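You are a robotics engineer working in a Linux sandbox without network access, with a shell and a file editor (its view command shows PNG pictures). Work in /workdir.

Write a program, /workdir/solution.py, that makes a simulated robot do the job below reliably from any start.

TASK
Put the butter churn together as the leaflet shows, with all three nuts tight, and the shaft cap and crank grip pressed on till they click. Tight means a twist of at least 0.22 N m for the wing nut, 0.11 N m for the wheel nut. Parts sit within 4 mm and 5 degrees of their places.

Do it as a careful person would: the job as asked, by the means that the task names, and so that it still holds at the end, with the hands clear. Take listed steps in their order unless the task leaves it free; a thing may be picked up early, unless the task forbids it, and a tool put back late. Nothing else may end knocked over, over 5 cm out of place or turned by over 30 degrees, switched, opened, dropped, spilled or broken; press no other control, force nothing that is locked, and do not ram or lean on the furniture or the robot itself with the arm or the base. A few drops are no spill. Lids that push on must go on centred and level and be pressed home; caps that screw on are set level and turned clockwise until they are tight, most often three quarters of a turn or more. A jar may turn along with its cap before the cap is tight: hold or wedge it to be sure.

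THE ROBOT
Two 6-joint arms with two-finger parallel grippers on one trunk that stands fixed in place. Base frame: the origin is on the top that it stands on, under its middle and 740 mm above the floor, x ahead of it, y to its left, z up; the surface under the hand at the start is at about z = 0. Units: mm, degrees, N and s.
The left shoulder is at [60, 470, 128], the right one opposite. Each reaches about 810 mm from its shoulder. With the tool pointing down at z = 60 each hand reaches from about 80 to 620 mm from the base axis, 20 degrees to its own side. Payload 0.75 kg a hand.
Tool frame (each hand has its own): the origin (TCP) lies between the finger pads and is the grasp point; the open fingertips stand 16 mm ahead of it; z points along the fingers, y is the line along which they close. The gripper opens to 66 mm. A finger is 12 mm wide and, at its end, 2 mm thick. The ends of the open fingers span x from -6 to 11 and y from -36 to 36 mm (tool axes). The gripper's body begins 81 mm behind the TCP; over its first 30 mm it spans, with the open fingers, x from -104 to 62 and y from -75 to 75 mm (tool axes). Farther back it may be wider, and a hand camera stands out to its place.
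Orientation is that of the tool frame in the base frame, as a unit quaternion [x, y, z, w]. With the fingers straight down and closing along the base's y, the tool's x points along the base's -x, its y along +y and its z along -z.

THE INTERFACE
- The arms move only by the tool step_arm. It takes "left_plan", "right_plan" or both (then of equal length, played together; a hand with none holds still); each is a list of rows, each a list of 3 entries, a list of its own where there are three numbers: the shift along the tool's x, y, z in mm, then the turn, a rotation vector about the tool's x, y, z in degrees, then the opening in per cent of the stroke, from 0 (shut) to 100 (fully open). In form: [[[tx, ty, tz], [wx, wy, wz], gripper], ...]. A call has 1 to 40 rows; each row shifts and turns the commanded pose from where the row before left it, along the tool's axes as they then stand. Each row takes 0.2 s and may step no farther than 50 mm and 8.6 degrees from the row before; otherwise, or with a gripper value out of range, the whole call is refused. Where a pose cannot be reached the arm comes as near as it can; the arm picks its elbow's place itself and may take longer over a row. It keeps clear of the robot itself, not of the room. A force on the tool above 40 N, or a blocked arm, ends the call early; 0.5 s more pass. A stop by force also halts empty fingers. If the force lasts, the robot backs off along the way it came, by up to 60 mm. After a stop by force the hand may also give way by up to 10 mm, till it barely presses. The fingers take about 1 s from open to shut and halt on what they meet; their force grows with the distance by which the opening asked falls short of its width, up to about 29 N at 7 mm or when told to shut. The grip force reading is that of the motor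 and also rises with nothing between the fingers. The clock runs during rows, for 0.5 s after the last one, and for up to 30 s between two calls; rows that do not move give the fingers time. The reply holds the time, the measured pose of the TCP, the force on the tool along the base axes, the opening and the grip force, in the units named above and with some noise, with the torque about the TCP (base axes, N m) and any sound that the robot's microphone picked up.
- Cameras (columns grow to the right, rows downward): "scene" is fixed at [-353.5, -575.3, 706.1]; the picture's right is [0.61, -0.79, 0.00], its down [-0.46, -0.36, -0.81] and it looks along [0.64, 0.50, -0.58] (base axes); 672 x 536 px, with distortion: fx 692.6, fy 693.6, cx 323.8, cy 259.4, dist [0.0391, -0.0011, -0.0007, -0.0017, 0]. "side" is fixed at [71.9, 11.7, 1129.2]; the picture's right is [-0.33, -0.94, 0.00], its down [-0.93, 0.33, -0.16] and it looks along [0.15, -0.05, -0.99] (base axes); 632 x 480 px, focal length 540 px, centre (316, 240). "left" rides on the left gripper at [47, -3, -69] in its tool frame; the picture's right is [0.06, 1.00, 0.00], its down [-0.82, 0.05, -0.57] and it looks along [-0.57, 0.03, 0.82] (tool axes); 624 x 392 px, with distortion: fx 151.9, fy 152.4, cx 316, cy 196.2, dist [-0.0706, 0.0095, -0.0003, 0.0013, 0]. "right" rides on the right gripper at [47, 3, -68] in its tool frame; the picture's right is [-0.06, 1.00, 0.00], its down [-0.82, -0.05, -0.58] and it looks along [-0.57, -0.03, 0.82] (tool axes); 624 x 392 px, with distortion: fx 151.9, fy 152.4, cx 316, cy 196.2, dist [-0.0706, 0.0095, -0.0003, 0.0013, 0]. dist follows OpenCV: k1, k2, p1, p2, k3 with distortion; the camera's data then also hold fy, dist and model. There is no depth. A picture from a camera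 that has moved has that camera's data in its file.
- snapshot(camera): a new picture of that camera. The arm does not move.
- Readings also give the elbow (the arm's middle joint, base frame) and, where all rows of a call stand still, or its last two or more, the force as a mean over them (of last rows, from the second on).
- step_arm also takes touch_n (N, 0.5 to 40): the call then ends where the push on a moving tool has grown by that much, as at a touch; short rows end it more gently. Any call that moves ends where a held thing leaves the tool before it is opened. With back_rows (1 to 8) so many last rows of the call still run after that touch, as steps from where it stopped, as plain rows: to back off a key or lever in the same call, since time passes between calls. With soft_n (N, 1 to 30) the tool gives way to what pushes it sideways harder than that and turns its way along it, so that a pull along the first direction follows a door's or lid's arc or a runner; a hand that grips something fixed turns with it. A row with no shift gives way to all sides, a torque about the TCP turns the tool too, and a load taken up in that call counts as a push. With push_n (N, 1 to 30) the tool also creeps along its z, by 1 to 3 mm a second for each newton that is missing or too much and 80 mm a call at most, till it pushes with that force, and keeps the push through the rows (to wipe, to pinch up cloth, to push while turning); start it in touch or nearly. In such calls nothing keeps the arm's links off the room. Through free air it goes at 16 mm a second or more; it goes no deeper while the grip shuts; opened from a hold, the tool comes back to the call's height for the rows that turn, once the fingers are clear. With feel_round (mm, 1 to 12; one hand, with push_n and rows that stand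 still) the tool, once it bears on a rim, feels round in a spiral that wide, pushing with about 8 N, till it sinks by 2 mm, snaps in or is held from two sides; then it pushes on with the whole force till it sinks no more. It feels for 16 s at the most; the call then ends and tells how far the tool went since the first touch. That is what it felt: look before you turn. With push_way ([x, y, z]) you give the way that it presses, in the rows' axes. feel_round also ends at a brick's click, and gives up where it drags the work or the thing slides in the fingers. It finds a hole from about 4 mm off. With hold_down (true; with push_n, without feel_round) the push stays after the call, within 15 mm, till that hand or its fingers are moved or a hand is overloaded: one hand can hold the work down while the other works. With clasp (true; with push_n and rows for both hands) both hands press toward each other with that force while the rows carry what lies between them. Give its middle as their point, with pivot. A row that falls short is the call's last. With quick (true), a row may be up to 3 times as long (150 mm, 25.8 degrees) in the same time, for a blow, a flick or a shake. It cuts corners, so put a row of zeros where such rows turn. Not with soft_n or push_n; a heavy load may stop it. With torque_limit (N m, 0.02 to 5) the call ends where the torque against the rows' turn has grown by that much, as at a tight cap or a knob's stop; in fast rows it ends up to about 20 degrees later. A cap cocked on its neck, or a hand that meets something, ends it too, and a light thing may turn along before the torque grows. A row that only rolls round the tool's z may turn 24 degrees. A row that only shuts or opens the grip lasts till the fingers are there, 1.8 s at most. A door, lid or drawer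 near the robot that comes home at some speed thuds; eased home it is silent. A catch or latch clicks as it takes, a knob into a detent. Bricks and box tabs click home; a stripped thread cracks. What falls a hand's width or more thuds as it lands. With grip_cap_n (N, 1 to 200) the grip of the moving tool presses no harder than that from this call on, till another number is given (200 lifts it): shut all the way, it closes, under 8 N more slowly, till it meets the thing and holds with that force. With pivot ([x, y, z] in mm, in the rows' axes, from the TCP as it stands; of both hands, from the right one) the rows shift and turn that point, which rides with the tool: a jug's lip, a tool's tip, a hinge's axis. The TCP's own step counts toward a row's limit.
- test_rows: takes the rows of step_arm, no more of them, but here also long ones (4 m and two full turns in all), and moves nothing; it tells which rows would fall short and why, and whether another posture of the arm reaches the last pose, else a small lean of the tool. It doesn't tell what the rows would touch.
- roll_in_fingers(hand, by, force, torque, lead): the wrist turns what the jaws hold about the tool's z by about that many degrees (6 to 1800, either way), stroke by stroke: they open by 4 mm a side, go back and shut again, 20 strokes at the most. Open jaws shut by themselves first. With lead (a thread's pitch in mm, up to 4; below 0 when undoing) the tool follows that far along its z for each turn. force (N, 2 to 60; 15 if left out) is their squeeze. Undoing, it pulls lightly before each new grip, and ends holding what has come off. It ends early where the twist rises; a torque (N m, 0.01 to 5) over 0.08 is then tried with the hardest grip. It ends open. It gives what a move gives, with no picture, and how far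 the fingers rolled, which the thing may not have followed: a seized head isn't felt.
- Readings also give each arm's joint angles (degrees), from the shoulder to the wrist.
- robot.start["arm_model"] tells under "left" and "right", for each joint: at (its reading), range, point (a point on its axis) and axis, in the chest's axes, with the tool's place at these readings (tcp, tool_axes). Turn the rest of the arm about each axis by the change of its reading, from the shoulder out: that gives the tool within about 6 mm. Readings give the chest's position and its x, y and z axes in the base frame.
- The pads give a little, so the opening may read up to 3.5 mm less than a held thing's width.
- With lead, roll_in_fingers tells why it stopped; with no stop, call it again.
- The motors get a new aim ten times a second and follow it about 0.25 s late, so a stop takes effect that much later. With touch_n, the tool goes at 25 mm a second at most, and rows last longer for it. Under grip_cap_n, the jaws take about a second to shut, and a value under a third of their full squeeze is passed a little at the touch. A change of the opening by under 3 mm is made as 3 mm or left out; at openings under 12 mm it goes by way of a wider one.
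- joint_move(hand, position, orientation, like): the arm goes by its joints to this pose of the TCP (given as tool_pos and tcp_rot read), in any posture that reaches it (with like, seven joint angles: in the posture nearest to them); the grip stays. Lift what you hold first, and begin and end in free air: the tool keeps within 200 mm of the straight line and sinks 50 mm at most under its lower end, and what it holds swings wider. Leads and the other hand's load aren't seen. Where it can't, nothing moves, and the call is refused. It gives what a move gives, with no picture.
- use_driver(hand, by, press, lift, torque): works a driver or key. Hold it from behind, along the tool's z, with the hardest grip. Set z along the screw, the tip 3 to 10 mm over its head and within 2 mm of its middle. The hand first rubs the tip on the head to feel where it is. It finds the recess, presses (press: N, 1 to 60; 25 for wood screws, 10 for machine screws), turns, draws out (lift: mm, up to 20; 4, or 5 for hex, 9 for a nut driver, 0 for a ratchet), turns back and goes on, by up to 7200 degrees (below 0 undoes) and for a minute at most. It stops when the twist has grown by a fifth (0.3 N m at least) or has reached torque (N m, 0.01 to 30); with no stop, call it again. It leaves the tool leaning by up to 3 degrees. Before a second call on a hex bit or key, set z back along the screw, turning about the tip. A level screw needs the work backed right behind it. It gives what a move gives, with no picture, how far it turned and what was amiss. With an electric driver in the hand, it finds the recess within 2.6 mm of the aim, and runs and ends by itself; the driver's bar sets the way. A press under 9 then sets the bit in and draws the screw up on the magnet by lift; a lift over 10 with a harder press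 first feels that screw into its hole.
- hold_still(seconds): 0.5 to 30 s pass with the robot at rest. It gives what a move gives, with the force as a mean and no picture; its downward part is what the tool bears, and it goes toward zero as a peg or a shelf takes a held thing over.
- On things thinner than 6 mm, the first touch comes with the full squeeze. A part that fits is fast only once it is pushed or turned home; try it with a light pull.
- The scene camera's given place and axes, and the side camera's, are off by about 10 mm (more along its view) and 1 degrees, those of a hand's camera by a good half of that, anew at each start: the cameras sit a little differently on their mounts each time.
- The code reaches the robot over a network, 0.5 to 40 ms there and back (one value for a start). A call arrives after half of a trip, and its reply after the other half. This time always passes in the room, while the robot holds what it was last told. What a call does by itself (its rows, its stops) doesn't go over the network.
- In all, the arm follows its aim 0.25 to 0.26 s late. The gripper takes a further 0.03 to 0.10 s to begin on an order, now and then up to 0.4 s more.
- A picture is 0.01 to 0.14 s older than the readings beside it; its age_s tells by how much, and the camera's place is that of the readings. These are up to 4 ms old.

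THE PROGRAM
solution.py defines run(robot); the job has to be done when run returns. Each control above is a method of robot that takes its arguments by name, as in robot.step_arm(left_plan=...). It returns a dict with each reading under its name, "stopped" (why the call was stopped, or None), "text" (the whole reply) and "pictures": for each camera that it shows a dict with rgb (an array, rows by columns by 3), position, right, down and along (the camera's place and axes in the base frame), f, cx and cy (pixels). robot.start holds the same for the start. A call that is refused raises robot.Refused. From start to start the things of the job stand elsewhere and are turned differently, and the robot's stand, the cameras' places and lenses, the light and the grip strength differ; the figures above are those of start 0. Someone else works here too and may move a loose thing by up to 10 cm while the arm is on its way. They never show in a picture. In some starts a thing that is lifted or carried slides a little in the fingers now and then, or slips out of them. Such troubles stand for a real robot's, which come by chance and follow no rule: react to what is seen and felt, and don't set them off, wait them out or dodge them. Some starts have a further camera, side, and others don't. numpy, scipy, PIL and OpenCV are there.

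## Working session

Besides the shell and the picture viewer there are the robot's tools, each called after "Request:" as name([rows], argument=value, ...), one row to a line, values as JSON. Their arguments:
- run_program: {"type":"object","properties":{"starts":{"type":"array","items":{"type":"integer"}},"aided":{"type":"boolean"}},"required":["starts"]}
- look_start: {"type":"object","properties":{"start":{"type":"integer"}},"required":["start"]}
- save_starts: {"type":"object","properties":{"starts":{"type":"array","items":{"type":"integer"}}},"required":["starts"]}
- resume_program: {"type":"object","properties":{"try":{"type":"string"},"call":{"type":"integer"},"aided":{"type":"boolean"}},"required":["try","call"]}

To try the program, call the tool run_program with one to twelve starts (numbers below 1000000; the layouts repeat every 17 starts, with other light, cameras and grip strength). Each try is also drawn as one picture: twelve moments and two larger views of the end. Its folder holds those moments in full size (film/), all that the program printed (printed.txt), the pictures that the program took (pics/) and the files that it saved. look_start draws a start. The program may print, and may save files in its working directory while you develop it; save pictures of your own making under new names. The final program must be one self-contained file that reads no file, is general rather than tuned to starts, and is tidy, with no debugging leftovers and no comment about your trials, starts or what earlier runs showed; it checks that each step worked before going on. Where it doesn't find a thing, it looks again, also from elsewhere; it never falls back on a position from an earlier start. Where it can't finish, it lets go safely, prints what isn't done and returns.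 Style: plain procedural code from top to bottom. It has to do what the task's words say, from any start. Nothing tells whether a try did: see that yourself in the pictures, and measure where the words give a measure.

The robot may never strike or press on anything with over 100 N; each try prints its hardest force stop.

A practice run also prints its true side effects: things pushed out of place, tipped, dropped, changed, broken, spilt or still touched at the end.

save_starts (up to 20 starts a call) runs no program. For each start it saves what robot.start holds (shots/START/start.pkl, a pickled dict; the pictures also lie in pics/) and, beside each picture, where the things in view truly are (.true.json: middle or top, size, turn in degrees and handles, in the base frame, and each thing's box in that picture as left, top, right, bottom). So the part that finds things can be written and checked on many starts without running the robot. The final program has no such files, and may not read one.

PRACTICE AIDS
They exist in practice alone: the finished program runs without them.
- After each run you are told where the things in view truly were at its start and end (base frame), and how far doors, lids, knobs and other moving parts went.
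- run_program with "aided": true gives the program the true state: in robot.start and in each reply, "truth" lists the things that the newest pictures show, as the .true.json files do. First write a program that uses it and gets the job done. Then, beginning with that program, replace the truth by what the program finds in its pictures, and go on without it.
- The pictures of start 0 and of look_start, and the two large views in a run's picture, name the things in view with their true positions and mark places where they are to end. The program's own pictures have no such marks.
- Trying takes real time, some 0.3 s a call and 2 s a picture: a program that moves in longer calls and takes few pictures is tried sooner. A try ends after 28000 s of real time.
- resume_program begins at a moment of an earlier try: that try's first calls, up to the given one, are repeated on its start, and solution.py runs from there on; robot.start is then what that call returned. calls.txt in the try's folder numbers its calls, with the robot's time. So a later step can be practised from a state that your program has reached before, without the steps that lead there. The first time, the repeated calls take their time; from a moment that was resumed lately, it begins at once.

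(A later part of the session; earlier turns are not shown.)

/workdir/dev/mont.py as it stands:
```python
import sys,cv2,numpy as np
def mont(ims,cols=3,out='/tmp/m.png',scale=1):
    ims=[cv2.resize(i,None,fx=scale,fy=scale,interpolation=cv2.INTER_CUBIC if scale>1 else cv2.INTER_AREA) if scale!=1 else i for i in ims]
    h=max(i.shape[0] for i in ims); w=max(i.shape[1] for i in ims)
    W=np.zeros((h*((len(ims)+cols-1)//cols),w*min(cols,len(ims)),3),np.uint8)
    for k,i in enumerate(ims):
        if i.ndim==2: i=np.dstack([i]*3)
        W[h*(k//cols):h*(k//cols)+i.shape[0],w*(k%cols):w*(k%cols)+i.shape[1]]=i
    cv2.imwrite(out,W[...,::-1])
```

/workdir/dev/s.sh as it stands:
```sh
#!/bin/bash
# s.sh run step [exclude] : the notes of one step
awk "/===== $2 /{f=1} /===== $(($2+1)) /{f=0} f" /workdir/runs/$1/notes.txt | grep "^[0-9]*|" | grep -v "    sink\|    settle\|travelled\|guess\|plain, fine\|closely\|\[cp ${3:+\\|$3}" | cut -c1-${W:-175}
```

Request:
run_program(starts=[95,96,97,98,99,100,102,103,104,105,106,107], aided=true)

```text
start 95: the program ran to its end; ended at 2660 s after 1412 calls; force stops 0; side effects: none; picture: runs/052_start95/film.png
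truly, at the start (base frame, mm): churn base middle [301.0, 55.0, 74.0], turned -90.0 degrees; churn jar middle [143.0, 214.0, 56.0], turned -127.0 degrees; churn shaft middle [400.0, 230.0, 83.0], turned -90.0 degrees; churn paddle middle [424.0, 323.0, 15.0], turned -173.0 degrees; churn paddle middle [542.0, 480.0, 15.0], turned -96.0 degrees; seal ring middle [238.0, 464.0, 7.0], turned -114.0 degrees; churn lid middle [181.0, -219.0, 28.0], turned 101.0 degrees; small pinion middle [517.0, -230.0, 8.0], turned 139.0 degrees; spacer bush middle [463.0, -183.0, 6.0], turned 35.0 degrees; crank wheel middle [324.0, -475.0, 14.0], turned -88.0 degrees; cork stopper middle [313.0, -153.0, 13.0], turned 122.0 degrees; wing nut middle [473.0, -93.0, 8.0], turned 156.0 degrees; wing nut middle [397.0, 113.0, 8.0], turned 100.0 degrees; shaft cap middle [465.0, 109.0, 8.0], turned -100.0 degrees; wheel nut middle [452.0, -232.0, 11.0], turned -71.0 degrees; crank grip middle [311.0, 269.0, 10.0], turned 43.0 degrees
truly, at the end (base frame, mm): churn base middle [295.0, 94.0, 74.0], turned -77.0 degrees; churn jar middle [295.0, 94.0, 66.0], turned -136.0 degrees; churn shaft middle [295.0, 94.0, 96.0], turned -105.0 degrees; churn paddle middle [294.0, 94.0, 92.0], turned 165.0 degrees; churn paddle middle [294.0, 94.0, 62.0], turned 165.0 degrees; seal ring middle [295.0, 95.0, 118.0], turned 146.0 degrees; churn lid middle [299.0, 95.0, 152.0], turned -77.0 degrees; small pinion middle [294.0, 94.0, 159.0], turned 165.0 degrees; spacer bush middle [345.0, 106.0, 145.0], turned -137.0 degrees; crank wheel middle [346.0, 106.0, 165.0], turned 118.0 degrees; cork stopper middle [263.0, 87.0, 140.0], turned 175.0 degrees; wing nut middle [278.0, 164.0, 149.0], turned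 -154.0 degrees; wing nut middle [312.0, 24.0, 149.0], turned -66.0 degrees; shaft cap middle [295.0, 94.0, 175.0], turned -95.0 degrees; wheel nut middle [345.0, 106.0, 183.0], turned 128.0 degrees; crank grip middle [332.0, 131.0, 188.0], turned -33.0 degrees
DONE clock 2660 cpu 125 real 2331

start 96: the program ran to its end; ended at 3044 s after 1689 calls; force stops 0; side effects: none; picture: runs/052_start96/film.png
truly, at the start (base frame, mm): churn base middle [410.0, 31.0, 74.0], turned -34.0 degrees; churn jar middle [177.0, 107.0, 56.0], turned -80.0 degrees; churn shaft middle [450.0, 180.0, 83.0], turned -90.0 degrees; churn paddle middle [489.0, 402.0, 15.0], turned -82.0 degrees; churn paddle middle [398.0, 274.0, 15.0], turned 169.0 degrees; seal ring middle [215.0, 397.0, 7.0], turned 111.0 degrees; churn lid middle [402.0, -261.0, 28.0], turned -77.0 degrees; small pinion middle [271.0, -158.0, 8.0], turned -90.0 degrees; spacer bush middle [539.0, -443.0, 6.0], turned 167.0 degrees; crank wheel middle [569.0, -306.0, 14.0], turned -41.0 degrees; cork stopper middle [317.0, 236.0, 13.0], turned -98.0 degrees; wing nut middle [129.0, -219.0, 8.0], turned -56.0 degrees; wing nut middle [663.0, -372.0, 8.0], turned 134.0 degrees; shaft cap middle [522.0, 265.0, 8.0], turned 173.0 degrees; wheel nut middle [502.0, -132.0, 11.0], turned 107.0 degrees; crank grip middle [172.0, -101.0, 10.0], turned -97.0 degrees
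truly, at the end (base frame, mm): churn base middle [324.0, 125.0, 74.0], turned -48.0 degrees; churn jar middle [324.0, 123.0, 66.0], turned -81.0 degrees; churn shaft middle [324.0, 124.0, 96.0], turned -68.0 degrees; churn paddle middle [323.0, 124.0, 92.0], turned -70.0 degrees; churn paddle middle [324.0, 124.0, 62.0], turned -158.0 degrees; seal ring middle [325.0, 122.0, 118.0], turned 143.0 degrees; churn lid middle [326.0, 127.0, 152.0], turned -47.0 degrees; small pinion middle [323.0, 124.0, 159.0], turned -165.0 degrees; spacer bush middle [361.0, 159.0, 145.0], turned -157.0 degrees; crank wheel middle [361.0, 159.0, 165.0], turned 137.0 degrees; cork stopper middle [299.0, 102.0, 140.0], turned 173.0 degrees; wing nut middle [372.0, 71.0, 149.0], turned 103.0 degrees; wing nut middle [275.0, 178.0, 149.0], turned -178.0 degrees; shaft cap middle [323.0, 125.0, 175.0], turned 99.0 degrees; wheel nut middle [361.0, 159.0, 183.0], turned -143.0 degrees; crank grip middle [340.0, 179.0, 188.0], turned 64.0 degrees
Trying again: the wing nut has slid in the fingers
Trying again: the fingers have not got hold of the wing nut
Trying again: the fingers do not get round the wing nut
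Trying again: the wing nut has slid in the fingers
DONE clock 3044 cpu 164 real 2011

start 97: the program ran to its end; ended at 2873 s after 1669 calls; force stops 0; side effects: none; picture: runs/052_start97/film.png
truly, at the start (base frame, mm): churn base middle [438.0, 29.0, 74.0], turned 124.0 degrees; churn jar middle [203.0, 198.0, 56.0], turned -33.0 degrees; churn shaft middle [450.0, 180.0, 83.0], turned -90.0 degrees; churn paddle middle [549.0, 289.0, 15.0], turned -84.0 degrees; churn paddle middle [540.0, 394.0, 15.0], turned -175.0 degrees; seal ring middle [364.0, 471.0, 7.0], turned -87.0 degrees; churn lid middle [332.0, -247.0, 28.0], turned -87.0 degrees; small pinion middle [353.0, -373.0, 8.0], turned 145.0 degrees; spacer bush middle [435.0, -172.0, 6.0], turned -129.0 degrees; crank wheel middle [387.0, -519.0, 14.0], turned 152.0 degrees; cork stopper middle [215.0, -69.0, 13.0], turned -129.0 degrees; wing nut middle [575.0, -306.0, 8.0], turned -89.0 degrees; wing nut middle [196.0, -185.0, 8.0], turned -15.0 degrees; shaft cap middle [394.0, 210.0, 8.0], turned -44.0 degrees; wheel nut middle [152.0, -121.0, 11.0], turned -68.0 degrees; crank grip middle [335.0, 202.0, 10.0], turned 64.0 degrees
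truly, at the end (base frame, mm): churn base middle [331.0, 127.0, 74.0], turned 122.0 degrees; churn jar middle [330.0, 126.0, 66.0], turned -13.0 degrees; churn shaft middle [330.0, 126.0, 96.0], turned -95.0 degrees; churn paddle middle [331.0, 126.0, 92.0], turned 175.0 degrees; churn paddle middle [330.0, 126.0, 62.0], turned 175.0 degrees; seal ring middle [330.0, 125.0, 118.0], turned -143.0 degrees; churn lid middle [334.0, 128.0, 152.0], turned -58.0 degrees; small pinion middle [330.0, 126.0, 159.0], turned -93.0 degrees; spacer bush middle [374.0, 153.0, 145.0], turned -69.0 degrees; crank wheel middle [373.0, 153.0, 165.0], turned -37.0 degrees; cork stopper middle [303.0, 108.0, 140.0], turned -22.0 degrees; wing nut middle [369.0, 66.0, 149.0], turned -82.0 degrees; wing nut middle [293.0, 188.0, 149.0], turned 17.0 degrees; shaft cap middle [330.0, 126.0, 175.0], turned 78.0 degrees; wheel nut middle [374.0, 153.0, 183.0], turned 80.0 degrees; crank grip middle [397.0, 136.0, 188.0], turned -126.0 degrees
Trying again: the seal has slipped out of the fingers
Trying again: the wing nut has slid in the fingers
DONE clock 2873 cpu 124 real 1866

start 98: the program ran to its end; ended at 2546 s after 1372 calls; force stops 0; side effects: none; picture: runs/052_start98/film.png
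truly, at the start (base frame, mm): churn base middle [262.0, 86.0, 74.0], turned -108.0 degrees; churn jar middle [123.0, 294.0, 56.0], turned 60.0 degrees; churn shaft middle [350.0, 230.0, 83.0], turned -90.0 degrees; churn paddle middle [455.0, 370.0, 15.0], turned 50.0 degrees; churn paddle middle [441.0, 536.0, 15.0], turned 35.0 degrees; seal ring middle [255.0, 452.0, 7.0], turned 18.0 degrees; churn lid middle [155.0, -157.0, 28.0], turned 84.0 degrees; small pinion middle [281.0, -100.0, 8.0], turned 41.0 degrees; spacer bush middle [260.0, -192.0, 6.0], turned -12.0 degrees; crank wheel middle [303.0, -359.0, 14.0], turned -13.0 degrees; cork stopper middle [385.0, -231.0, 13.0], turned 122.0 degrees; wing nut middle [352.0, -149.0, 8.0], turned -160.0 degrees; wing nut middle [455.0, -319.0, 8.0], turned -13.0 degrees; shaft cap middle [221.0, 306.0, 8.0], turned -172.0 degrees; wheel nut middle [457.0, -225.0, 11.0], turned 88.0 degrees; crank grip middle [322.0, 305.0, 10.0], turned -149.0 degrees
truly, at the end (base frame, mm): churn base middle [260.0, 88.0, 74.0], turned -108.0 degrees; churn jar middle [261.0, 88.0, 66.0], turned 76.0 degrees; churn shaft middle [261.0, 88.0, 96.0], turned -115.0 degrees; churn paddle middle [261.0, 88.0, 62.0], turned -25.0 degrees; churn paddle middle [261.0, 89.0, 92.0], turned -25.0 degrees; seal ring middle [260.0, 87.0, 118.0], turned -72.0 degrees; churn lid middle [264.0, 86.0, 152.0], turned -108.0 degrees; small pinion middle [261.0, 88.0, 159.0], turned 72.0 degrees; crank wheel middle [309.0, 72.0, 165.0], turned -111.0 degrees; cork stopper middle [229.0, 98.0, 140.0], turned 108.0 degrees; wing nut middle [238.0, 20.0, 149.0], turned -98.0 degrees; wing nut middle [283.0, 157.0, 149.0], turned -163.0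 degrees; shaft cap middle [261.0, 88.0, 175.0], turned 174.0 degrees; wheel nut middle [309.0, 71.0, 183.0], turned 27.0 degrees; crank grip middle [299.0, 45.0, 188.0], turned -70.0 degrees
DONE clock 2546 cpu 97 real 1757

start 99: the program ran to its end; ended at 2989 s after 1650 calls; force stops 0; side effects: none; picture: runs/052_start99/film.png
truly, at the start (base frame, mm): churn base middle [388.0, -123.0, 74.0], turned 77.0 degrees; churn jar middle [184.0, 31.0, 56.0], turned 101.0 degrees; churn shaft middle [450.0, 180.0, 83.0], turned -90.0 degrees; churn paddle middle [451.0, 314.0, 15.0], turned -127.0 degrees; churn paddle middle [406.0, 477.0, 15.0], turned -60.0 degrees; seal ring middle [289.0, 324.0, 7.0], turned -88.0 degrees; churn lid middle [170.0, -141.0, 28.0], turned 87.0 degrees; small pinion middle [404.0, -283.0, 8.0], turned -175.0 degrees; spacer bush middle [551.0, -458.0, 6.0], turned 71.0 degrees; crank wheel middle [267.0, -316.0, 14.0], turned 139.0 degrees; cork stopper middle [523.0, -143.0, 13.0], turned -77.0 degrees; wing nut middle [603.0, -294.0, 8.0], turned 164.0 degrees; wing nut middle [521.0, -238.0, 8.0], turned -126.0 degrees; shaft cap middle [376.0, 160.0, 8.0], turned -24.0 degrees; wheel nut middle [378.0, -363.0, 11.0], turned -147.0 degrees; crank grip middle [238.0, 145.0, 10.0], turned 58.0 degrees
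truly, at the end (base frame, mm): churn base middle [289.0, 105.0, 74.0], turned 118.0 degrees; churn jar middle [290.0, 106.0, 66.0], turned 111.0 degrees; churn paddle middle [289.0, 105.0, 92.0], turned 148.0 degrees; churn paddle middle [289.0, 105.0, 62.0], turned -121.0 degrees; seal ring middle [290.0, 105.0, 118.0], turned -120.0 degrees; churn lid middle [293.0, 107.0, 152.0], turned -62.0 degrees; small pinion middle [289.0, 104.0, 159.0], turned -122.0 degrees; spacer bush middle [334.0, 129.0, 145.0], turned 145.0 degrees; crank wheel middle [334.0, 129.0, 165.0], turned -32.0 degrees; cork stopper middle [260.0, 89.0, 140.0], turned -76.0 degrees; wing nut middle [255.0, 168.0, 149.0], turned 11.0 degrees; wing nut middle [323.0, 42.0, 149.0], turned -81.0 degrees; shaft cap middle [289.0, 105.0, 175.0], turned 82.0 degrees; wheel nut middle [335.0, 129.0, 183.0], turned 79.0 degrees; crank grip middle [359.0, 114.0, 188.0], turned 156.0 degrees; poaching cup middle [390.0, 835.0, 24.0], turned -10.0 degrees
Trying again: the grip is not where it was
DONE clock 2989 cpu 144 real 1957

start 100: the program ran to its end; ended at 2786 s after 1470 calls; force stops 0; side effects: none; picture: runs/052_start100/film.png
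truly, at the start (base frame, mm): churn base middle [221.0, 96.0, 74.0], turned -166.0 degrees; churn jar middle [137.0, 269.0, 56.0], turned -97.0 degrees; churn shaft middle [400.0, 230.0, 83.0], turned -90.0 degrees; churn paddle middle [544.0, 347.0, 15.0], turned -6.0 degrees; churn paddle middle [445.0, 492.0, 15.0], turned 159.0 degrees; seal ring middle [283.0, 311.0, 7.0], turned -161.0 degrees; churn lid middle [331.0, -163.0, 28.0], turned -3.0 degrees; small pinion middle [376.0, -54.0, 8.0], turned -73.0 degrees; spacer bush middle [444.0, -55.0, 6.0], turned 55.0 degrees; crank wheel middle [363.0, -345.0, 14.0], turned -15.0 degrees; cork stopper middle [444.0, 107.0, 13.0], turned -171.0 degrees; wing nut middle [539.0, -238.0, 8.0], turned -147.0 degrees; wing nut middle [390.0, 15.0, 8.0], turned -23.0 degrees; shaft cap middle [431.0, 295.0, 8.0], turned 100.0 degrees; wheel nut middle [500.0, -388.0, 11.0], turned -70.0 degrees; crank grip middle [138.0, -236.0, 10.0], turned 47.0 degrees
truly, at the end (base frame, mm): churn base middle [221.0, 97.0, 74.0], turned -166.0 degrees; churn jar middle [221.0, 97.0, 66.0], turned -82.0 degrees; churn paddle middle [220.0, 97.0, 62.0], turned 136.0 degrees; churn paddle middle [220.0, 96.0, 92.0], turned 46.0 degrees; seal ring middle [221.0, 97.0, 118.0], turned -175.0 degrees; churn lid middle [221.0, 94.0, 152.0], turned -165.0 degrees; small pinion middle [221.0, 97.0, 159.0], turned -42.0 degrees; spacer bush middle [233.0, 48.0, 145.0], turned 84.0 degrees; crank wheel middle [233.0, 48.0, 164.0], turned 21.0 degrees; cork stopper middle [212.0, 129.0, 140.0], turned 156.0 degrees; wing nut middle [151.0, 79.0, 149.0], turned 73.0 degrees; wing nut middle [291.0, 115.0, 149.0], turned -97.0 degrees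; shaft cap middle [221.0, 97.0, 175.0], turned 69.0 degrees; wheel nut middle [233.0, 48.0, 183.0], turned -165.0 degrees; crank grip middle [260.0, 58.0, 188.0], turned 117.0 degrees
Trying again: the cap cannot be taken
DONE clock 2786 cpu 130 real 1854

start 102: the program ran to its end; ended at 2858 s after 1558 calls; force stops 0; side effects: none; picture: runs/052_start102/film.png
truly, at the start (base frame, mm): churn base middle [366.0, 4.0, 74.0], turned -93.0 degrees; churn jar middle [367.0, 247.0, 56.0], turned -88.0 degrees; churn shaft middle [450.0, 180.0, 83.0], turned -90.0 degrees; churn paddle middle [484.0, 286.0, 15.0], turned -94.0 degrees; churn paddle middle [241.0, 400.0, 15.0], turned 36.0 degrees; seal ring middle [211.0, 155.0, 7.0], turned 3.0 degrees; churn lid middle [405.0, -249.0, 28.0], turned -103.0 degrees; small pinion middle [361.0, -447.0, 8.0], turned 126.0 degrees; spacer bush middle [532.0, -290.0, 6.0], turned 29.0 degrees; crank wheel middle [112.0, -107.0, 14.0], turned -29.0 degrees; cork stopper middle [478.0, 54.0, 13.0], turned -3.0 degrees; wing nut middle [475.0, 111.0, 8.0], turned 164.0 degrees; wing nut middle [178.0, -346.0, 8.0], turned 129.0 degrees; shaft cap middle [256.0, -29.0, 8.0], turned -74.0 degrees; wheel nut middle [349.0, -382.0, 11.0], turned 96.0 degrees; crank grip middle [409.0, 146.0, 10.0], turned -95.0 degrees
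truly, at the end (base frame, mm): churn base middle [317.0, 119.0, 74.0], turned -71.0 degrees; churn jar middle [316.0, 118.0, 66.0], turned -123.0 degrees; churn shaft middle [317.0, 119.0, 96.0], turned -109.0 degrees; churn paddle middle [316.0, 118.0, 92.0], turned -112.0 degrees; churn paddle middle [316.0, 118.0, 62.0], turned -22.0 degrees; seal ring middle [316.0, 119.0, 118.0], turned -19.0 degrees; churn lid middle [321.0, 121.0, 152.0], turned -71.0 degrees; small pinion middle [317.0, 119.0, 159.0], turned -24.0 degrees; spacer bush middle [366.0, 136.0, 145.0], turned 151.0 degrees; crank wheel middle [366.0, 136.0, 164.0], turned 119.0 degrees; cork stopper middle [286.0, 108.0, 140.0], turned 55.0 degrees; wing nut middle [341.0, 51.0, 149.0], turned 105.0 degrees; wing nut middle [293.0, 187.0, 149.0], turned -121.0 degrees; shaft cap middle [317.0, 119.0, 175.0], turned -27.0 degrees; wheel nut middle [366.0, 136.0, 183.0], turned -52.0 degrees; crank grip middle [352.0, 161.0, 188.0], turned -8.0 degrees
Trying again: the fingers have not got hold of the seal
DONE clock 2858 cpu 113 real 2319

start 103: the program ran to its end; ended at 2648 s after 1499 calls; force stops 0; side effects: none; picture: runs/052_start103/film.png
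truly, at the start (base frame, mm): churn base middle [322.0, 83.0, 74.0], turned -91.0 degrees; churn jar middle [165.0, 25.0, 56.0], turned 11.0 degrees; churn shaft middle [400.0, 230.0, 83.0], turned -90.0 degrees; churn paddle middle [415.0, 349.0, 15.0], turned -83.0 degrees; churn paddle middle [120.0, 182.0, 15.0], turned 112.0 degrees; seal ring middle [330.0, 479.0, 7.0], turned -18.0 degrees; churn lid middle [215.0, -184.0, 28.0], turned -122.0 degrees; small pinion middle [454.0, 59.0, 8.0], turned 6.0 degrees; spacer bush middle [322.0, -406.0, 6.0], turned -164.0 degrees; crank wheel middle [392.0, -262.0, 14.0], turned -150.0 degrees; cork stopper middle [319.0, 228.0, 13.0], turned 66.0 degrees; wing nut middle [408.0, -129.0, 8.0], turned 61.0 degrees; wing nut middle [503.0, -363.0, 8.0], turned -71.0 degrees; shaft cap middle [437.0, 121.0, 8.0], turned 0.0 degrees; wheel nut middle [490.0, -255.0, 11.0], turned 15.0 degrees; crank grip middle [419.0, -55.0, 10.0], turned 168.0 degrees
truly, at the end (base frame, mm): churn base middle [315.0, 99.0, 74.0], turned -85.0 degrees; churn jar middle [316.0, 98.0, 66.0], turned 12.0 degrees; churn paddle middle [315.0, 99.0, 62.0], turned -120.0 degrees; churn paddle middle [315.0, 99.0, 92.0], turned 149.0 degrees; seal ring middle [316.0, 98.0, 118.0], turned -62.0 degrees; churn lid middle [319.0, 99.0, 152.0], turned -84.0 degrees; small pinion middle [314.0, 99.0, 159.0], turned 154.0 degrees; spacer bush middle [366.0, 104.0, 145.0], turned -46.0 degrees; crank wheel middle [366.0, 104.0, 165.0], turned -71.0 degrees; cork stopper middle [283.0, 95.0, 140.0], turned 38.0 degrees; wing nut middle [322.0, 27.0, 149.0], turned 93.0 degrees; wing nut middle [309.0, 171.0, 149.0], turned 25.0 degrees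; shaft cap middle [315.0, 99.0, 175.0], turned 17.0 degrees; wheel nut middle [366.0, 103.0, 183.0], turned -102.0 degrees; crank grip middle [376.0, 76.0, 188.0], turned 142.0 degrees
DONE clock 2648 cpu 111 real 1771

start 104: the program ran to its end; ended at 2592 s after 1408 calls; force stops 0; side effects: none; picture: runs/052_start104/film.png
truly, at the start (base frame, mm): churn base middle [225.0, -70.0, 74.0], turned -167.0 degrees; churn jar middle [-70.0, -180.0, 56.0], turned -62.0 degrees; churn shaft middle [120.0, 92.0, 83.0], turned -45.0 degrees; churn paddle middle [91.0, 231.0, 15.0], turned 51.0 degrees; churn paddle middle [-38.0, 279.0, 15.0], turned -92.0 degrees; seal ring middle [-180.0, 126.0, 7.0], turned 6.0 degrees; churn lid middle [438.0, -435.0, 28.0], turned 15.0 degrees; small pinion middle [36.0, -258.0, 8.0], turned 24.0 degrees; spacer bush middle [394.0, -252.0, 6.0], turned 136.0 degrees; crank wheel middle [631.0, -143.0, 14.0], turned -21.0 degrees; cork stopper middle [112.0, -263.0, 13.0], turned -159.0 degrees; wing nut middle [272.0, -287.0, 8.0], turned 47.0 degrees; wing nut middle [108.0, -193.0, 8.0], turned 141.0 degrees; shaft cap middle [285.0, -336.0, 8.0], turned 115.0 degrees; wheel nut middle [368.0, -131.0, 11.0], turned -123.0 degrees; crank grip middle [320.0, -213.0, 10.0], turned -151.0 degrees
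truly, at the end (base frame, mm): churn base middle [225.0, -73.0, 74.0], turned -168.0 degrees; churn jar middle [226.0, -74.0, 66.0], turned -107.0 degrees; churn shaft middle [226.0, -73.0, 96.0], turned -48.0 degrees; churn paddle middle [227.0, -73.0, 92.0], turned -46.0 degrees; churn paddle middle [226.0, -73.0, 62.0], turned 44.0 degrees; seal ring middle [225.0, -73.0, 118.0], turned 110.0 degrees; churn lid middle [227.0, -76.0, 152.0], turned -168.0 degrees; small pinion middle [227.0, -73.0, 159.0], turned 52.0 degrees; spacer bush middle [237.0, -123.0, 145.0], turned 165.0 degrees; crank wheel middle [236.0, -123.0, 165.0], turned 8.0 degrees; cork stopper middle [220.0, -41.0, 140.0], turned -130.0 degrees; wing nut middle [295.0, -58.0, 149.0], turned -64.0 degrees; wing nut middle [155.0, -88.0, 149.0], turned 147.0 degrees; shaft cap middle [227.0, -73.0, 175.0], turned 159.0 degrees; wheel nut middle [237.0, -123.0, 183.0], turned 99.0 degrees; crank grip middle [265.0, -119.0, 188.0], turned -36.0 degrees
Trying again: the paddle is not where it was
DONE clock 2592 cpu 111 real 1781

start 105: the program ran to its end; ended at 2791 s after 1550 calls; force stops 0; side effects: none; picture: runs/052_start105/film.png
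truly, at the start (base frame, mm): churn base middle [345.0, 8.0, 74.0], turned 163.0 degrees; churn jar middle [234.0, 219.0, 56.0], turned 54.0 degrees; churn shaft middle [450.0, 180.0, 83.0], turned -90.0 degrees; churn paddle middle [385.0, 270.0, 15.0], turned -170.0 degrees; churn paddle middle [687.0, 360.0, 15.0], turned -118.0 degrees; seal ring middle [446.0, 506.0, 7.0], turned -11.0 degrees; churn lid middle [359.0, -189.0, 28.0], turned -87.0 degrees; small pinion middle [395.0, -498.0, 8.0], turned 93.0 degrees; spacer bush middle [610.0, -447.0, 6.0], turned 155.0 degrees; crank wheel middle [183.0, -215.0, 14.0], turned -62.0 degrees; cork stopper middle [314.0, -309.0, 13.0], turned 13.0 degrees; wing nut middle [292.0, -364.0, 8.0], turned 102.0 degrees; wing nut middle [638.0, -345.0, 8.0], turned 174.0 degrees; shaft cap middle [494.0, 277.0, 8.0], turned -179.0 degrees; wheel nut middle [448.0, -333.0, 11.0], turned 69.0 degrees; crank grip middle [145.0, -26.0, 10.0], turned -14.0 degrees
truly, at the end (base frame, mm): churn base middle [278.0, 90.0, 74.0], turned 137.0 degrees; churn jar middle [278.0, 90.0, 66.0], turned 71.0 degrees; churn shaft middle [278.0, 90.0, 96.0], turned -99.0 degrees; churn paddle middle [278.0, 90.0, 92.0], turned 172.0 degrees; churn paddle middle [278.0, 90.0, 62.0], turned 82.0 degrees; seal ring middle [278.0, 89.0, 118.0], turned -85.0 degrees; churn lid middle [281.0, 92.0, 152.0], turned -42.0 degrees; small pinion middle [278.0, 90.0, 159.0], turned 93.0 degrees; spacer bush middle [313.0, 128.0, 145.0], turned -57.0 degrees; crank wheel middle [313.0, 128.0, 165.0], turned -52.0 degrees; cork stopper middle [257.0, 65.0, 140.0], turned 30.0 degrees; wing nut middle [331.0, 42.0, 149.0], turned 90.0 degrees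; wing nut middle [226.0, 139.0, 149.0], turned -165.0 degrees; shaft cap middle [278.0, 90.0, 175.0], turned 153.0 degrees; wheel nut middle [313.0, 128.0, 183.0], turned 24.0 degrees; crank grip middle [331.0, 105.0, 188.0], turned 19.0 degrees
DONE clock 2791 cpu 131 real 1860

start 106: the program ran to its end; ended at 5118 s after 2565 calls; force stops 0; side effects: none; picture: runs/052_start106/film.png
truly, at the start (base frame, mm): churn base middle [274.0, 61.0, 74.0], turned -74.0 degrees; churn jar middle [274.0, 255.0, 56.0], turned 67.0 degrees; churn shaft middle [400.0, 230.0, 83.0], turned -90.0 degrees; churn paddle middle [462.0, 351.0, 15.0], turned -98.0 degrees; churn paddle middle [526.0, 541.0, 15.0], turned -152.0 degrees; seal ring middle [289.0, 564.0, 7.0], turned -7.0 degrees; churn lid middle [181.0, -174.0, 28.0], turned -86.0 degrees; small pinion middle [378.0, -280.0, 8.0], turned 135.0 degrees; spacer bush middle [380.0, -159.0, 6.0], turned 61.0 degrees; crank wheel middle [271.0, -357.0, 14.0], turned 99.0 degrees; cork stopper middle [71.0, 157.0, 13.0], turned -52.0 degrees; wing nut middle [127.0, 53.0, 8.0], turned 42.0 degrees; wing nut middle [450.0, -125.0, 8.0], turned 84.0 degrees; shaft cap middle [317.0, 473.0, 8.0], turned 149.0 degrees; wheel nut middle [425.0, 42.0, 11.0], turned -177.0 degrees; crank grip middle [470.0, 237.0, 10.0], turned 132.0 degrees
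truly, at the end (base frame, mm): churn base middle [256.0, 75.0, 74.0], turned -76.0 degrees; churn jar middle [255.0, 74.0, 66.0], turned 53.0 degrees; churn shaft middle [256.0, 73.0, 96.0], turned -104.0 degrees; churn paddle middle [256.0, 73.0, 62.0], turned -105.0 degrees; churn paddle middle [256.0, 74.0, 92.0], turned 165.0 degrees; seal ring middle [255.0, 74.0, 118.0], turned -96.0 degrees; churn lid middle [259.0, 75.0, 152.0], turned -77.0 degrees; small pinion middle [257.0, 73.0, 159.0], turned 165.0 degrees; spacer bush middle [380.0, -159.0, 6.0], turned 61.0 degrees; crank wheel middle [271.0, -357.0, 14.0], turned 99.0 degrees; cork stopper middle [224.0, 66.0, 140.0], turned 53.0 degrees; wing nut middle [239.0, 145.0, 149.0], turned -176.0 degrees; wing nut middle [273.0, 5.0, 149.0], turned -143.0 degrees; shaft cap middle [317.0, 473.0, 8.0], turned 149.0 degrees; wheel nut middle [425.0, 42.0, 11.0], turned -177.0 degrees; crank grip middle [471.0, 238.0, 10.0], turned 66.0 degrees
Trying again: the cap cannot be taken
Trying again: the cap cannot be taken
Trying again: the cap cannot be taken
Trying again: the cap cannot be made out
Trying again: the cap cannot be taken
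Trying again: the cap cannot be taken
Trying again: the cap cannot be taken
Trying again: the cap cannot be taken
Trying again: the cap cannot be taken
Trying again: the cap cannot be taken
Trying again: the cap cannot be taken
FAILED 13 the cap Trouble('the cap cannot be taken')

start 107: the program ran to its end; ended at 2558 s after 1393 calls; force stops 0; side effects: none; picture: runs/052_start107/film.png
truly, at the start (base frame, mm): churn base middle [290.0, 0.0, 74.0], turned -81.0 degrees; churn jar middle [99.0, 176.0, 56.0], turned -91.0 degrees; churn shaft middle [350.0, 180.0, 83.0], turned -90.0 degrees; churn paddle middle [301.0, 447.0, 15.0], turned 84.0 degrees; churn paddle middle [543.0, 333.0, 15.0], turned -63.0 degrees; seal ring middle [329.0, 291.0, 7.0], turned 174.0 degrees; churn lid middle [35.0, -187.0, 28.0], turned -101.0 degrees; small pinion middle [312.0, -444.0, 8.0], turned 159.0 degrees; spacer bush middle [377.0, -438.0, 6.0], turned -175.0 degrees; crank wheel middle [308.0, -291.0, 14.0], turned 164.0 degrees; cork stopper middle [418.0, -37.0, 13.0], turned -137.0 degrees; wing nut middle [369.0, -204.0, 8.0], turned -95.0 degrees; wing nut middle [175.0, -162.0, 8.0], turned -156.0 degrees; shaft cap middle [115.0, -50.0, 8.0], turned 108.0 degrees; wheel nut middle [416.0, -173.0, 11.0], turned -54.0 degrees; crank grip middle [175.0, -74.0, 10.0], turned -76.0 degrees
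truly, at the end (base frame, mm): churn base middle [257.0, 82.0, 74.0], turned -71.0 degrees; churn jar middle [257.0, 82.0, 66.0], turned -75.0 degrees; churn shaft middle [257.0, 82.0, 96.0], turned -103.0 degrees; churn paddle middle [257.0, 82.0, 92.0], turned -13.0 degrees; churn paddle middle [258.0, 82.0, 62.0], turned -103.0 degrees; seal ring middle [257.0, 82.0, 118.0], turned 144.0 degrees; churn lid middle [261.0, 83.0, 152.0], turned -71.0 degrees; small pinion middle [257.0, 81.0, 159.0], turned -18.0 degrees; spacer bush middle [306.0, 98.0, 145.0], turned 96.0 degrees; crank wheel middle [306.0, 98.0, 164.0], turned 128.0 degrees; cork stopper middle [226.0, 71.0, 140.0], turned -151.0 degrees; wing nut middle [234.0, 150.0, 149.0], turned -169.0 degrees; wing nut middle [280.0, 14.0, 149.0], turned -91.0 degrees; shaft cap middle [257.0, 81.0, 175.0], turned 125.0 degrees; wheel nut middle [306.0, 99.0, 183.0], turned 74.0 degrees; crank grip middle [288.0, 121.0, 188.0], turned 7.0 degrees
Trying again: the grip has slid in the fingers
Trying again: the lid is not where it was
DONE clock 2558 cpu 108 real 1797
```

```bash
cd /workdir; grep -h "guess cap" runs/052_start106/notes.txt | head -12; grep -h "'cap'" runs/052_start106/notes.txt | cut -c1-1200; W=170 dev/s.sh 052_start106 13 | head -70; echo; grep -h "guess cap" runs/052_start100/notes.txt | head -30;  W=170 dev/s.sh 052_start100 13 | head -20
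```

```text
88|38 guess cap [414.   289.34   0.  ] 0.74 0.10 3
88|38 guess cap [525.44 -23.63   0.  ] 0.65 0.20 4
88|38 guess cap [526.11 260.46   0.  ] 0.65 0.15 5
88|38 guess cap [354.74 263.38   0.  ] 0.64 0.07 2
88|38 guess cap [ 523.27 -145.24    0.  ] 0.62 0.18 5
88|38 guess cap [525.53  26.42   0.  ] 0.58 0.12 6
88|38 guess cap [694.89 258.93   0.  ] 0.57 0.12 5
88|38 guess cap [525.8   88.96   0.  ] 0.51 0.09 6
108|46 guess cap [ 336.2  -203.46    8.  ] 0.69 -0.01 1
108|46 guess cap [578.36 314.65   0.  ] 0.67 0.12 1
108|46 guess cap [579.13 315.36  14.2 ] 0.67 0.09 1
108|46 guess cap [576.49 318.95   8.  ] 0.65 0.09 1
177|78 [('base', array([278.15,  59.81,   0.  ]), True), ('lid', array([ 179.65, -174.56,    0.  ]), True), ('seal', array([297.23, 562.4 ,   0.  ]), True), ('wheel', array([ 272.72, -357.54,    0.  ]), True), ('jar', array([279.68, 254.32,   0.  ]), True), ('paddle', array([468.07, 348.33,   0.  ]), True), ('paddle', array([533.51, 538.29,   0.  ]), True), ('cork', array([ 75.55, 157.32,   0.  ]), True), ('holder', array([404.21, 226.54,   0.  ]), True), ('grip', array([459.88, 252.95,   7.5 ]), True), ('pinion', array([ 379.33, -281.44,    0.  ]), True), ('wing nut', array([ 442.25, -126.99,    7.81]), True), ('wing nut', array([124.8 ,  60.18,   7.8 ]), True), ('spacer', array([ 382.81, -161.38,    0.  ]), True), ('cap', array([ 514.37, -144.49,    8.  ]), True), ('wheel nut', array([429.72,  38.74,   0.  ]), True), ('shaft', array([404.21, 226.54,   4.  ]), True)]
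1175|258 ===== 13 the cap clock 2172 cpu 144
1180|260 examine cap 2 [ 522.83 -152.04    8.  ] [-0.1  1.   0. ] 95.68 0.41 <at(317,473) z0.0 y149.0 t0>
1180|260 TROUBLE the cap cannot be taken
1188|263 churn lid 3 [ 0.08 -0.12  0.  ] 0.41 0.52
1188|263 pinion 164.91 0.37 <rel(2,0) z151.0 y165.0 t0>
1259|295 examine cap 2 [ 521.61 -160.1     8.  ] [0.69 0.72 0.  ] 46.07 0.34 <at(317,473) z0.0 y149.0 t0>
1259|295 TROUBLE the cap cannot be taken
1267|298 churn lid 3 [-0.13 -0.01  0.  ] -0.4 0.52
1267|298 pinion 165.3 0.36 <rel(2,0) z151.0 y165.0 t0>
1334|330 examine cap 2 [ 522.28 -152.06    8.  ] [-0.06  1.    0.  ] 93.36 0.42 <at(317,473) z0.0 y149.0 t0>
1334|330 TROUBLE the cap cannot be taken
1342|333 churn lid 3 [0.21 0.12 0.  ] 0.1 0.55
1342|333 pinion 165.0 0.34 <rel(2,0) z151.0 y165.0 t0>
1412|365 examine cap 2 [531.7  244.14   8.  ] [-0.15  0.99  0.  ] 98.74 0.26 <at(317,473) z0.0 y149.0 t0>
1481|397 examine cap 2 [532.56 251.18   8.  ] [-0.07  1.    0.  ] 93.91 0.28 <at(317,473) z0.0 y149.0 t0>
1549|429 examine cap 2 [530.44 252.17   0.  ] [0. 0. 1.] -0.76 0.22 <at(317,473) z0.0 y149.0 t0>
1549|429 TROUBLE the cap cannot be made out
1555|432 churn lid 3 [-0.78  0.14  0.  ] -0.37 0.53
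1555|432 pinion 164.71 0.36 <rel(2,0) z151.0 y165.0 t0>
1624|464 examine cap 2 [527.96 270.09   8.  ] [ 0.45 -0.89  0.  ] -63.13 0.25 <at(317,473) z0.0 y149.0 t0>
1693|496 examine cap 2 [ 522.45 -152.18    8.  ] [-0.07  1.    0.  ] 94.07 0.43 <at(317,473) z0.0 y149.0 t0>
1693|496 TROUBLE the cap cannot be taken
1701|499 churn lid 3 [ 0.47 -0.13  0.  ] 0.35 0.55
1701|499 pinion 164.92 0.38 <rel(2,0) z151.0 y165.0 t0>
1769|531 examine cap 2 [ 522.49 -152.1     8.  ] [-0.08  1.    0.  ] 94.59 0.42 <at(317,473) z0.0 y149.0 t0>
1769|531 TROUBLE the cap cannot be taken
1777|534 churn lid 3 [-0.05 -0.29  0.  ] 0.1 0.52
1777|534 pinion 165.1 0.34 <rel(2,0) z151.0 y165.0 t0>
1845|566 examine cap 2 [ 515.21 -144.24    8.  ] [ 1.   -0.01  0.  ] -0.79 0.40 <at(317,473) z0.0 y149.0 t0>
1845|566 TROUBLE the cap cannot be taken
1853|569 churn lid 3 [0.16 0.05 0.  ] 0.0 0.51
1853|569 pinion 165.25 0.38 <rel(2,0) z151.0 y165.0 t0>
1920|601 examine cap 2 [ 515.34 -144.39    8.  ] [1. 0. 0.] 0.05 0.39 <at(317,473) z0.0 y149.0 t0>
1920|601 TROUBLE the cap cannot be taken
1927|604 churn lid 3 [-0.04  0.19  0.  ] -0.19 0.54
1927|604 pinion 164.78 0.34 <rel(2,0) z151.0 y165.0 t0>
1997|636 examine cap 2 [536.37 252.42   8.  ] [-0.2   0.98  0.  ] 101.5 0.32 <at(317,473) z0.0 y149.0 t0>
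2065|668 examine cap 2 [518.58 250.27   8.  ] [0.98 0.19 0.  ] 10.67 0.27 <at(317,473) z0.0 y149.0 t0>
2133|700 examine cap 2 [ 522.63 -151.98    8.  ] [-0.08  1.    0.  ] 94.74 0.38 <at(317,473) z0.0 y149.0 t0>
2133|700 TROUBLE the cap cannot be taken
2141|703 churn lid 3 [-0.01 -0.01  0.  ] 0.24 0.54
2141|703 pinion 164.96 0.36 <rel(2,0) z151.0 y165.0 t0>
2211|735 examine cap 2 [531.98 244.89   8.  ] [-0.18  0.98  0.  ] 100.4 0.24 <at(317,473) z0.0 y149.0 t0>
2279|767 examine cap 2 [525.21 267.87   8.  ] [ 0.01 -1.    0.  ] -89.31 0.32 <at(317,473) z0.0 y149.0 t0>
2279|767 TROUBLE the cap cannot be taken
2285|770 churn lid 3 [-0.06  0.02  0.  ] -0.39 0.53
2285|770 pinion 165.03 0.35 <rel(2,0) z151.0 y165.0 t0>
2354|802 examine cap 2 [534.88 252.27   8.  ] [-0.2   0.98  0.  ] 101.74 0.29 <at(317,473) z0.0 y149.0 t0>
2424|834 examine cap 2 [524.28 267.93   8.  ] [ 0.15 -0.99  0.  ] -81.44 0.27 <at(317,473) z0.0 y149.0 t0>
2491|866 examine cap 2 [ 515.27 -144.33    8.  ] [ 1.   -0.01  0.  ] -0.61 0.42 <at(317,473) z0.0 y149.0 t0>
2491|866 TROUBLE the cap cannot be taken
2498|869 churn lid 3 [0.29 0.04 0.  ] 0.07 0.54
2498|869 pinion 164.86 0.35 <rel(2,0) z151.0 y165.0 t0>
2565|901 examine cap 2 [ 521.48 -138.22    8.  ] [ 0.13 -0.99  0.  ] -82.64 0.31 <at(317,473) z0.0 y149.0 t0>
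2565|901 TROUBLE the cap cannot be taken
2565|901 Traceback (most recent call last):

88|38 guess cap [524.28 258.51   0.  ] 0.68 0.19 5
88|38 guess cap [ 544.16 -200.23    0.  ] 0.63 0.10 5
88|38 guess cap [ 598.51 -255.81    0.  ] 0.61 0.04 5
88|38 guess cap [523.74 -24.67   0.  ] 0.60 0.22 5
88|38 guess cap [767.47  29.74   0.  ] 0.58 0.06 3
88|38 guess cap [764.42 231.2    0.  ] 0.56 0.07 4
88|38 guess cap [798.86 -83.54   0.  ] 0.54 0.07 2
88|38 guess cap [707.42 656.23   0.  ] 0.51 -0.02 2
974|196 guess cap [ 343.47 -209.07    8.  ] 0.71 0.01 1
974|196 guess cap [ 349.48 -204.03    0.  ] 0.70 0.02 1
974|196 guess cap [ 348.67 -204.05   14.2 ] 0.70 0.02 1
974|196 guess cap [ 768.05 -171.01    8.  ] 0.69 0.26 2
974|196 guess cap [ 795.22 -165.57    0.  ] 0.69 0.19 2
974|196 guess cap [ 796.16 -165.48   14.2 ] 0.69 0.11 2
974|196 guess cap [ 792.45 -172.42    8.  ] 0.65 0.34 2
974|196 guess cap [516.21   2.96   8.  ] 0.64 0.19 4
974|196 guess cap [ 775.39 -164.19    0.  ] 0.64 0.21 2
974|196 guess cap [ 775.41 -163.94   14.2 ] 0.64 0.17 2
974|196 guess cap [528.75 -25.99   0.  ] 0.62 0.23 4
974|196 guess cap [529.31 -26.22  14.2 ] 0.62 0.19 4
974|196 guess cap [525.1  -16.71   8.  ] 0.62 0.13 4
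974|196 guess cap [528.02   4.3    0.  ] 0.58 0.12 4
974|196 guess cap [529.31   3.83  14.2 ] 0.58 0.14 4
974|196 guess cap [547.92 289.96   8.  ] 0.58 0.10 1
1050|231 guess cap [ 600.08 -255.14    0.  ] 0.68 0.08 2
1050|231 guess cap [ 599.44 -255.24   14.2 ] 0.68 0.07 2
1050|231 guess cap [434.81 291.1    0.  ] 0.66 0.40 3
1050|231 guess cap [434.98 290.71  14.2 ] 0.66 0.45 3
1050|231 guess cap [524.24 265.7    8.  ] 0.65 0.31 2
1050|231 guess cap [524.47 259.17   0.  ] 0.65 0.23 2
954|188 ===== 13 the cap clock 1800 cpu 82
959|190 examine cap 2 [516.25 -22.7    8.  ] [0.99 0.14 0.  ] 7.79 0.27 <at(431,295) z0.0 y100.0 t0>
979|198 examine cap 2 [517.24 -19.18   8.  ] [1.   0.01 0.  ] 0.32 0.41 <at(431,295) z0.0 y100.0 t0>
979|198 TROUBLE the cap cannot be taken
987|201 churn lid 3 [-0.85  0.44  0.  ] 0.03 0.58
987|201 pinion 134.54 0.39 <rel(0,1) z151.0 y-44.0 t0>
1055|233 examine cap 2 [435.8  291.93   0.  ] [0. 0. 1.] 0.0 0.77 <at(431,295) z0.0 y100.0 t0>
1058|234 hover cap left 0 0.80
1065|235 at grasp [-0.67 -1.16  0.31] 0.79
1066|235 shut 15.0 16
1067|236 hold cap [-0.01  0.32 -0.  ] [ 0.02 -0.01  0.  ] 0.65
1069|237 in place cap 0.44 31 <rel(-251,-142) z26.0 y100.0 t1>
1069|237 hold cap [ 0.14 -0.19  0.37] [-0.02 -1.53  0.  ] 0.61
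1074|238 in place cap 0.23 31 <rel(1,-2) z180.0 y70.0 t2>
1074|238 hold cap [-0.33  0.48 -0.18] [ 0.07 -0.47  0.  ] 0.59
1076|238 gauge [ 0.76 -0.63  0.  ] miss [ 0.22 -0.37  0.98] <rel(1,-2) z180.0 y70.0 t2>
1079|238 entered [ 1.09 -1.02 -5.51] [ 1.4 -2.3  5.8]
1080|238 HEARD heard: snap
1083|238 down [ 1.17 -0.97 -0.2 ] [-2.7  6.2  7.8]
1092|241 churn lid 3 [ 1.4  -0.68  0.  ] 0.0 0.62
```

```bash
cd /workdir; cat dev/off.py; ls runs/052_start106 runs/052_start106/film | head -60
```

```text
"offline loader: exec the src files into this namespace"
import glob,pickle,sys,time,json
sys.path.insert(0,'/workdir/dev')
from mont import mont
for _f in sorted(glob.glob('/workdir/src/[a-y]_*.py')): exec(compile(open(_f).read(),_f,'exec'))
np.set_printoptions(precision=2,suppress=True,linewidth=200)
def start(s): return pickle.load(open(f'/workdir/shots/{s}/start.pkl','rb'))
def boot(s): set_up(Record(start=start(s)))
def armof(h): return world.arms[HANDS.index(h)]
def load(path):
    d=pickle.load(open(f'/workdir/runs/{path}/log.pkl','rb')); set_up(Record(start=d['start']))
    for e in d['log']:
        if 'view' in e:
            v=Record(**e['view']); v.arm=armof(v.arm); v.arm.errors=e['errors']; place_camera(v); e['v']=v
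    return d
def virt(v,c,half=30,n=300,up=UP):
    "virtual pinhole view looking at c; +-half mm at c"
    d=np.array(c,float)-v.eye; d/=norm(d)
    if abs(d@up)>0.97: up=-v.frame[:,1]*-1
    r=np.cross(d,up); r/=norm(r); dn=np.cross(d,r)
    g=np.linspace(-half,half,n); P=c+g[None,:,None]*r+g[:,None,None]*dn
    uv=project(v,P).astype('f4'); im=cv2.remap(v.rgb,uv,None,cv2.INTER_CUBIC)
    def to(X):
        X=np.array(X,float)-v.eye; t=norm(np.array(c)-v.eye)/(X@d)
        return np.stack([(X@r*t+half)/(2*half)*(n-1),(X@dn*t+half)/(2*half)*(n-1)],-1)
    return im,to
def gam(im,g=0.75): return (255*(im/255.)**g).astype('u1')
def overlay(v,items,c,half,n=300,g=0.75):
    im,to=virt(v,c,half,n); im=gam(im,g).copy()
    for shape,p,axes in items:
        P,W=seen_edges(v,shape,p,axes)
        for u in to(P@axes.T+p):
            if 0<=u[0]<n-1 and 0<=u[1]<n-1: im[int(u[1]+.5),int(u[0]+.5)]=(0,255,255); im[int(u[1]+.5)-1,int(u[0]+.5)]=(0,0,255)
    return im
NAMES={'churn base':'base','churn jar':'jar','churn shaft':'shaft','churn paddle':'paddle','seal ring':'seal','churn lid':'lid','small pinion':'pinion','spacer bush':'spacer','crank wheel':'wheel','cork stopper':'cork','wing nut':'wing nut','shaft cap':'cap','wheel nut':'wheel nut','crank grip':'grip'}

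import cv2 as _cv
def loadrun(prefix):
    f=sorted(glob.glob(f'/workdir/runs/{prefix}*/log.pkl'))[0]; d=pickle.load(open(f,'rb')); d['dir']=f[:-8]
    world.arms=[Record(**a) for a in d['arms']]; world.shapes=make_shapes()
    d['pics']=sorted(glob.glob(d['dir']+'/pics/*.png'),key=lambda n:int(n.split('/')[-1].split('_')[0]))[-d['snaps']:]
    d['fits']=[e for e in d['log'] if e['tag']=='fit']
    return d
def unpack(d,v):
    v=Record(**v); v.arm=armof(v.arm); place_camera(v,v.errors); f=d['pics'][v.snap-1]; assert v.arm.name in f,f
    v.rgb=_cv.imread(f)[...,::-1].copy(); return v
def showfit(d,k,half=None,n=330,maxv=4,at=None):
    e=d['fits'][k]; s=world.shapes[e['name']]; p,A,sc=e['out']; c=p+A@np.array(at if at is not None else [0,0,(s.height-10)/2],float)
    if at is None and len(s.edges): c=p+A@((s.edges[:,:3].max(0)+s.edges[:,:3].min(0))/2)
    out=[]
    for v in e['views'][:maxv]:
        im=overlay(unpack(d,v),[(s,p,A)],c,half or 1.3*max(s.radius,np.ptp(s.edges[:,2])/2),n); _cv.putText(im,'%d %s %.2f'%(k,e['name'],sc),(3,12),0,.45,(255,255,0)); out.append(im)
    return out
def runviews(prefix,tags=None):
    d=loadrun(prefix); out=[]
    for e in d['log']:
        if 'view' in e and (tags is None or e['tag'] in tags):
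            v=unpack(d,e['view']); v.tag=e['tag']; out.append(v)
    return d,out

QUIET=[False]
def note(*a):
    if not QUIET[0]: print('  ',*a)
def seen(n): return ''
def cp(prefix,tag):
    "load a checkpoint into world"
    f=glob.glob(f'/workdir/runs/{prefix}*/cp_{tag}.pkl')[0]; n,d=pickle.load(open(f,'rb')); vars(world).update(d); world.shapes=make_shapes()
    for p in world.parts: p.shape=world.shapes[p.name]
    vars(world).setdefault('dice',np.random.default_rng(0)); vars(world).setdefault('setbacks',0)
    for p in world.parts: vars(p).setdefault('dropped',False)
_cp=cp
def cp(*a):
    r=_cp(*a)
    for p in world.parts: vars(p).setdefault('wedged',0)
    return r
runs/052_start106:
calls.txt
cp_s1.pkl
cp_s10.pkl
cp_s11.pkl
cp_s12.pkl
cp_s13.pkl
cp_s2.pkl
cp_s3.pkl
cp_s4.pkl
cp_s5.pkl
cp_s6.pkl
cp_s7.pkl
cp_s8.pkl
cp_s9.pkl
film
film.png
log.pkl
notes.txt
pics
printed.txt
solution.py

runs/052_start106/film:
00_0s.png
01_81s.png
02_219s.png
03_557s.png
04_945s.png
05_1312s.png
06_1804s.png
07_2465s.png
08_3200s.png
09_3937s.png
10_4601s.png
11_5118s.png
```

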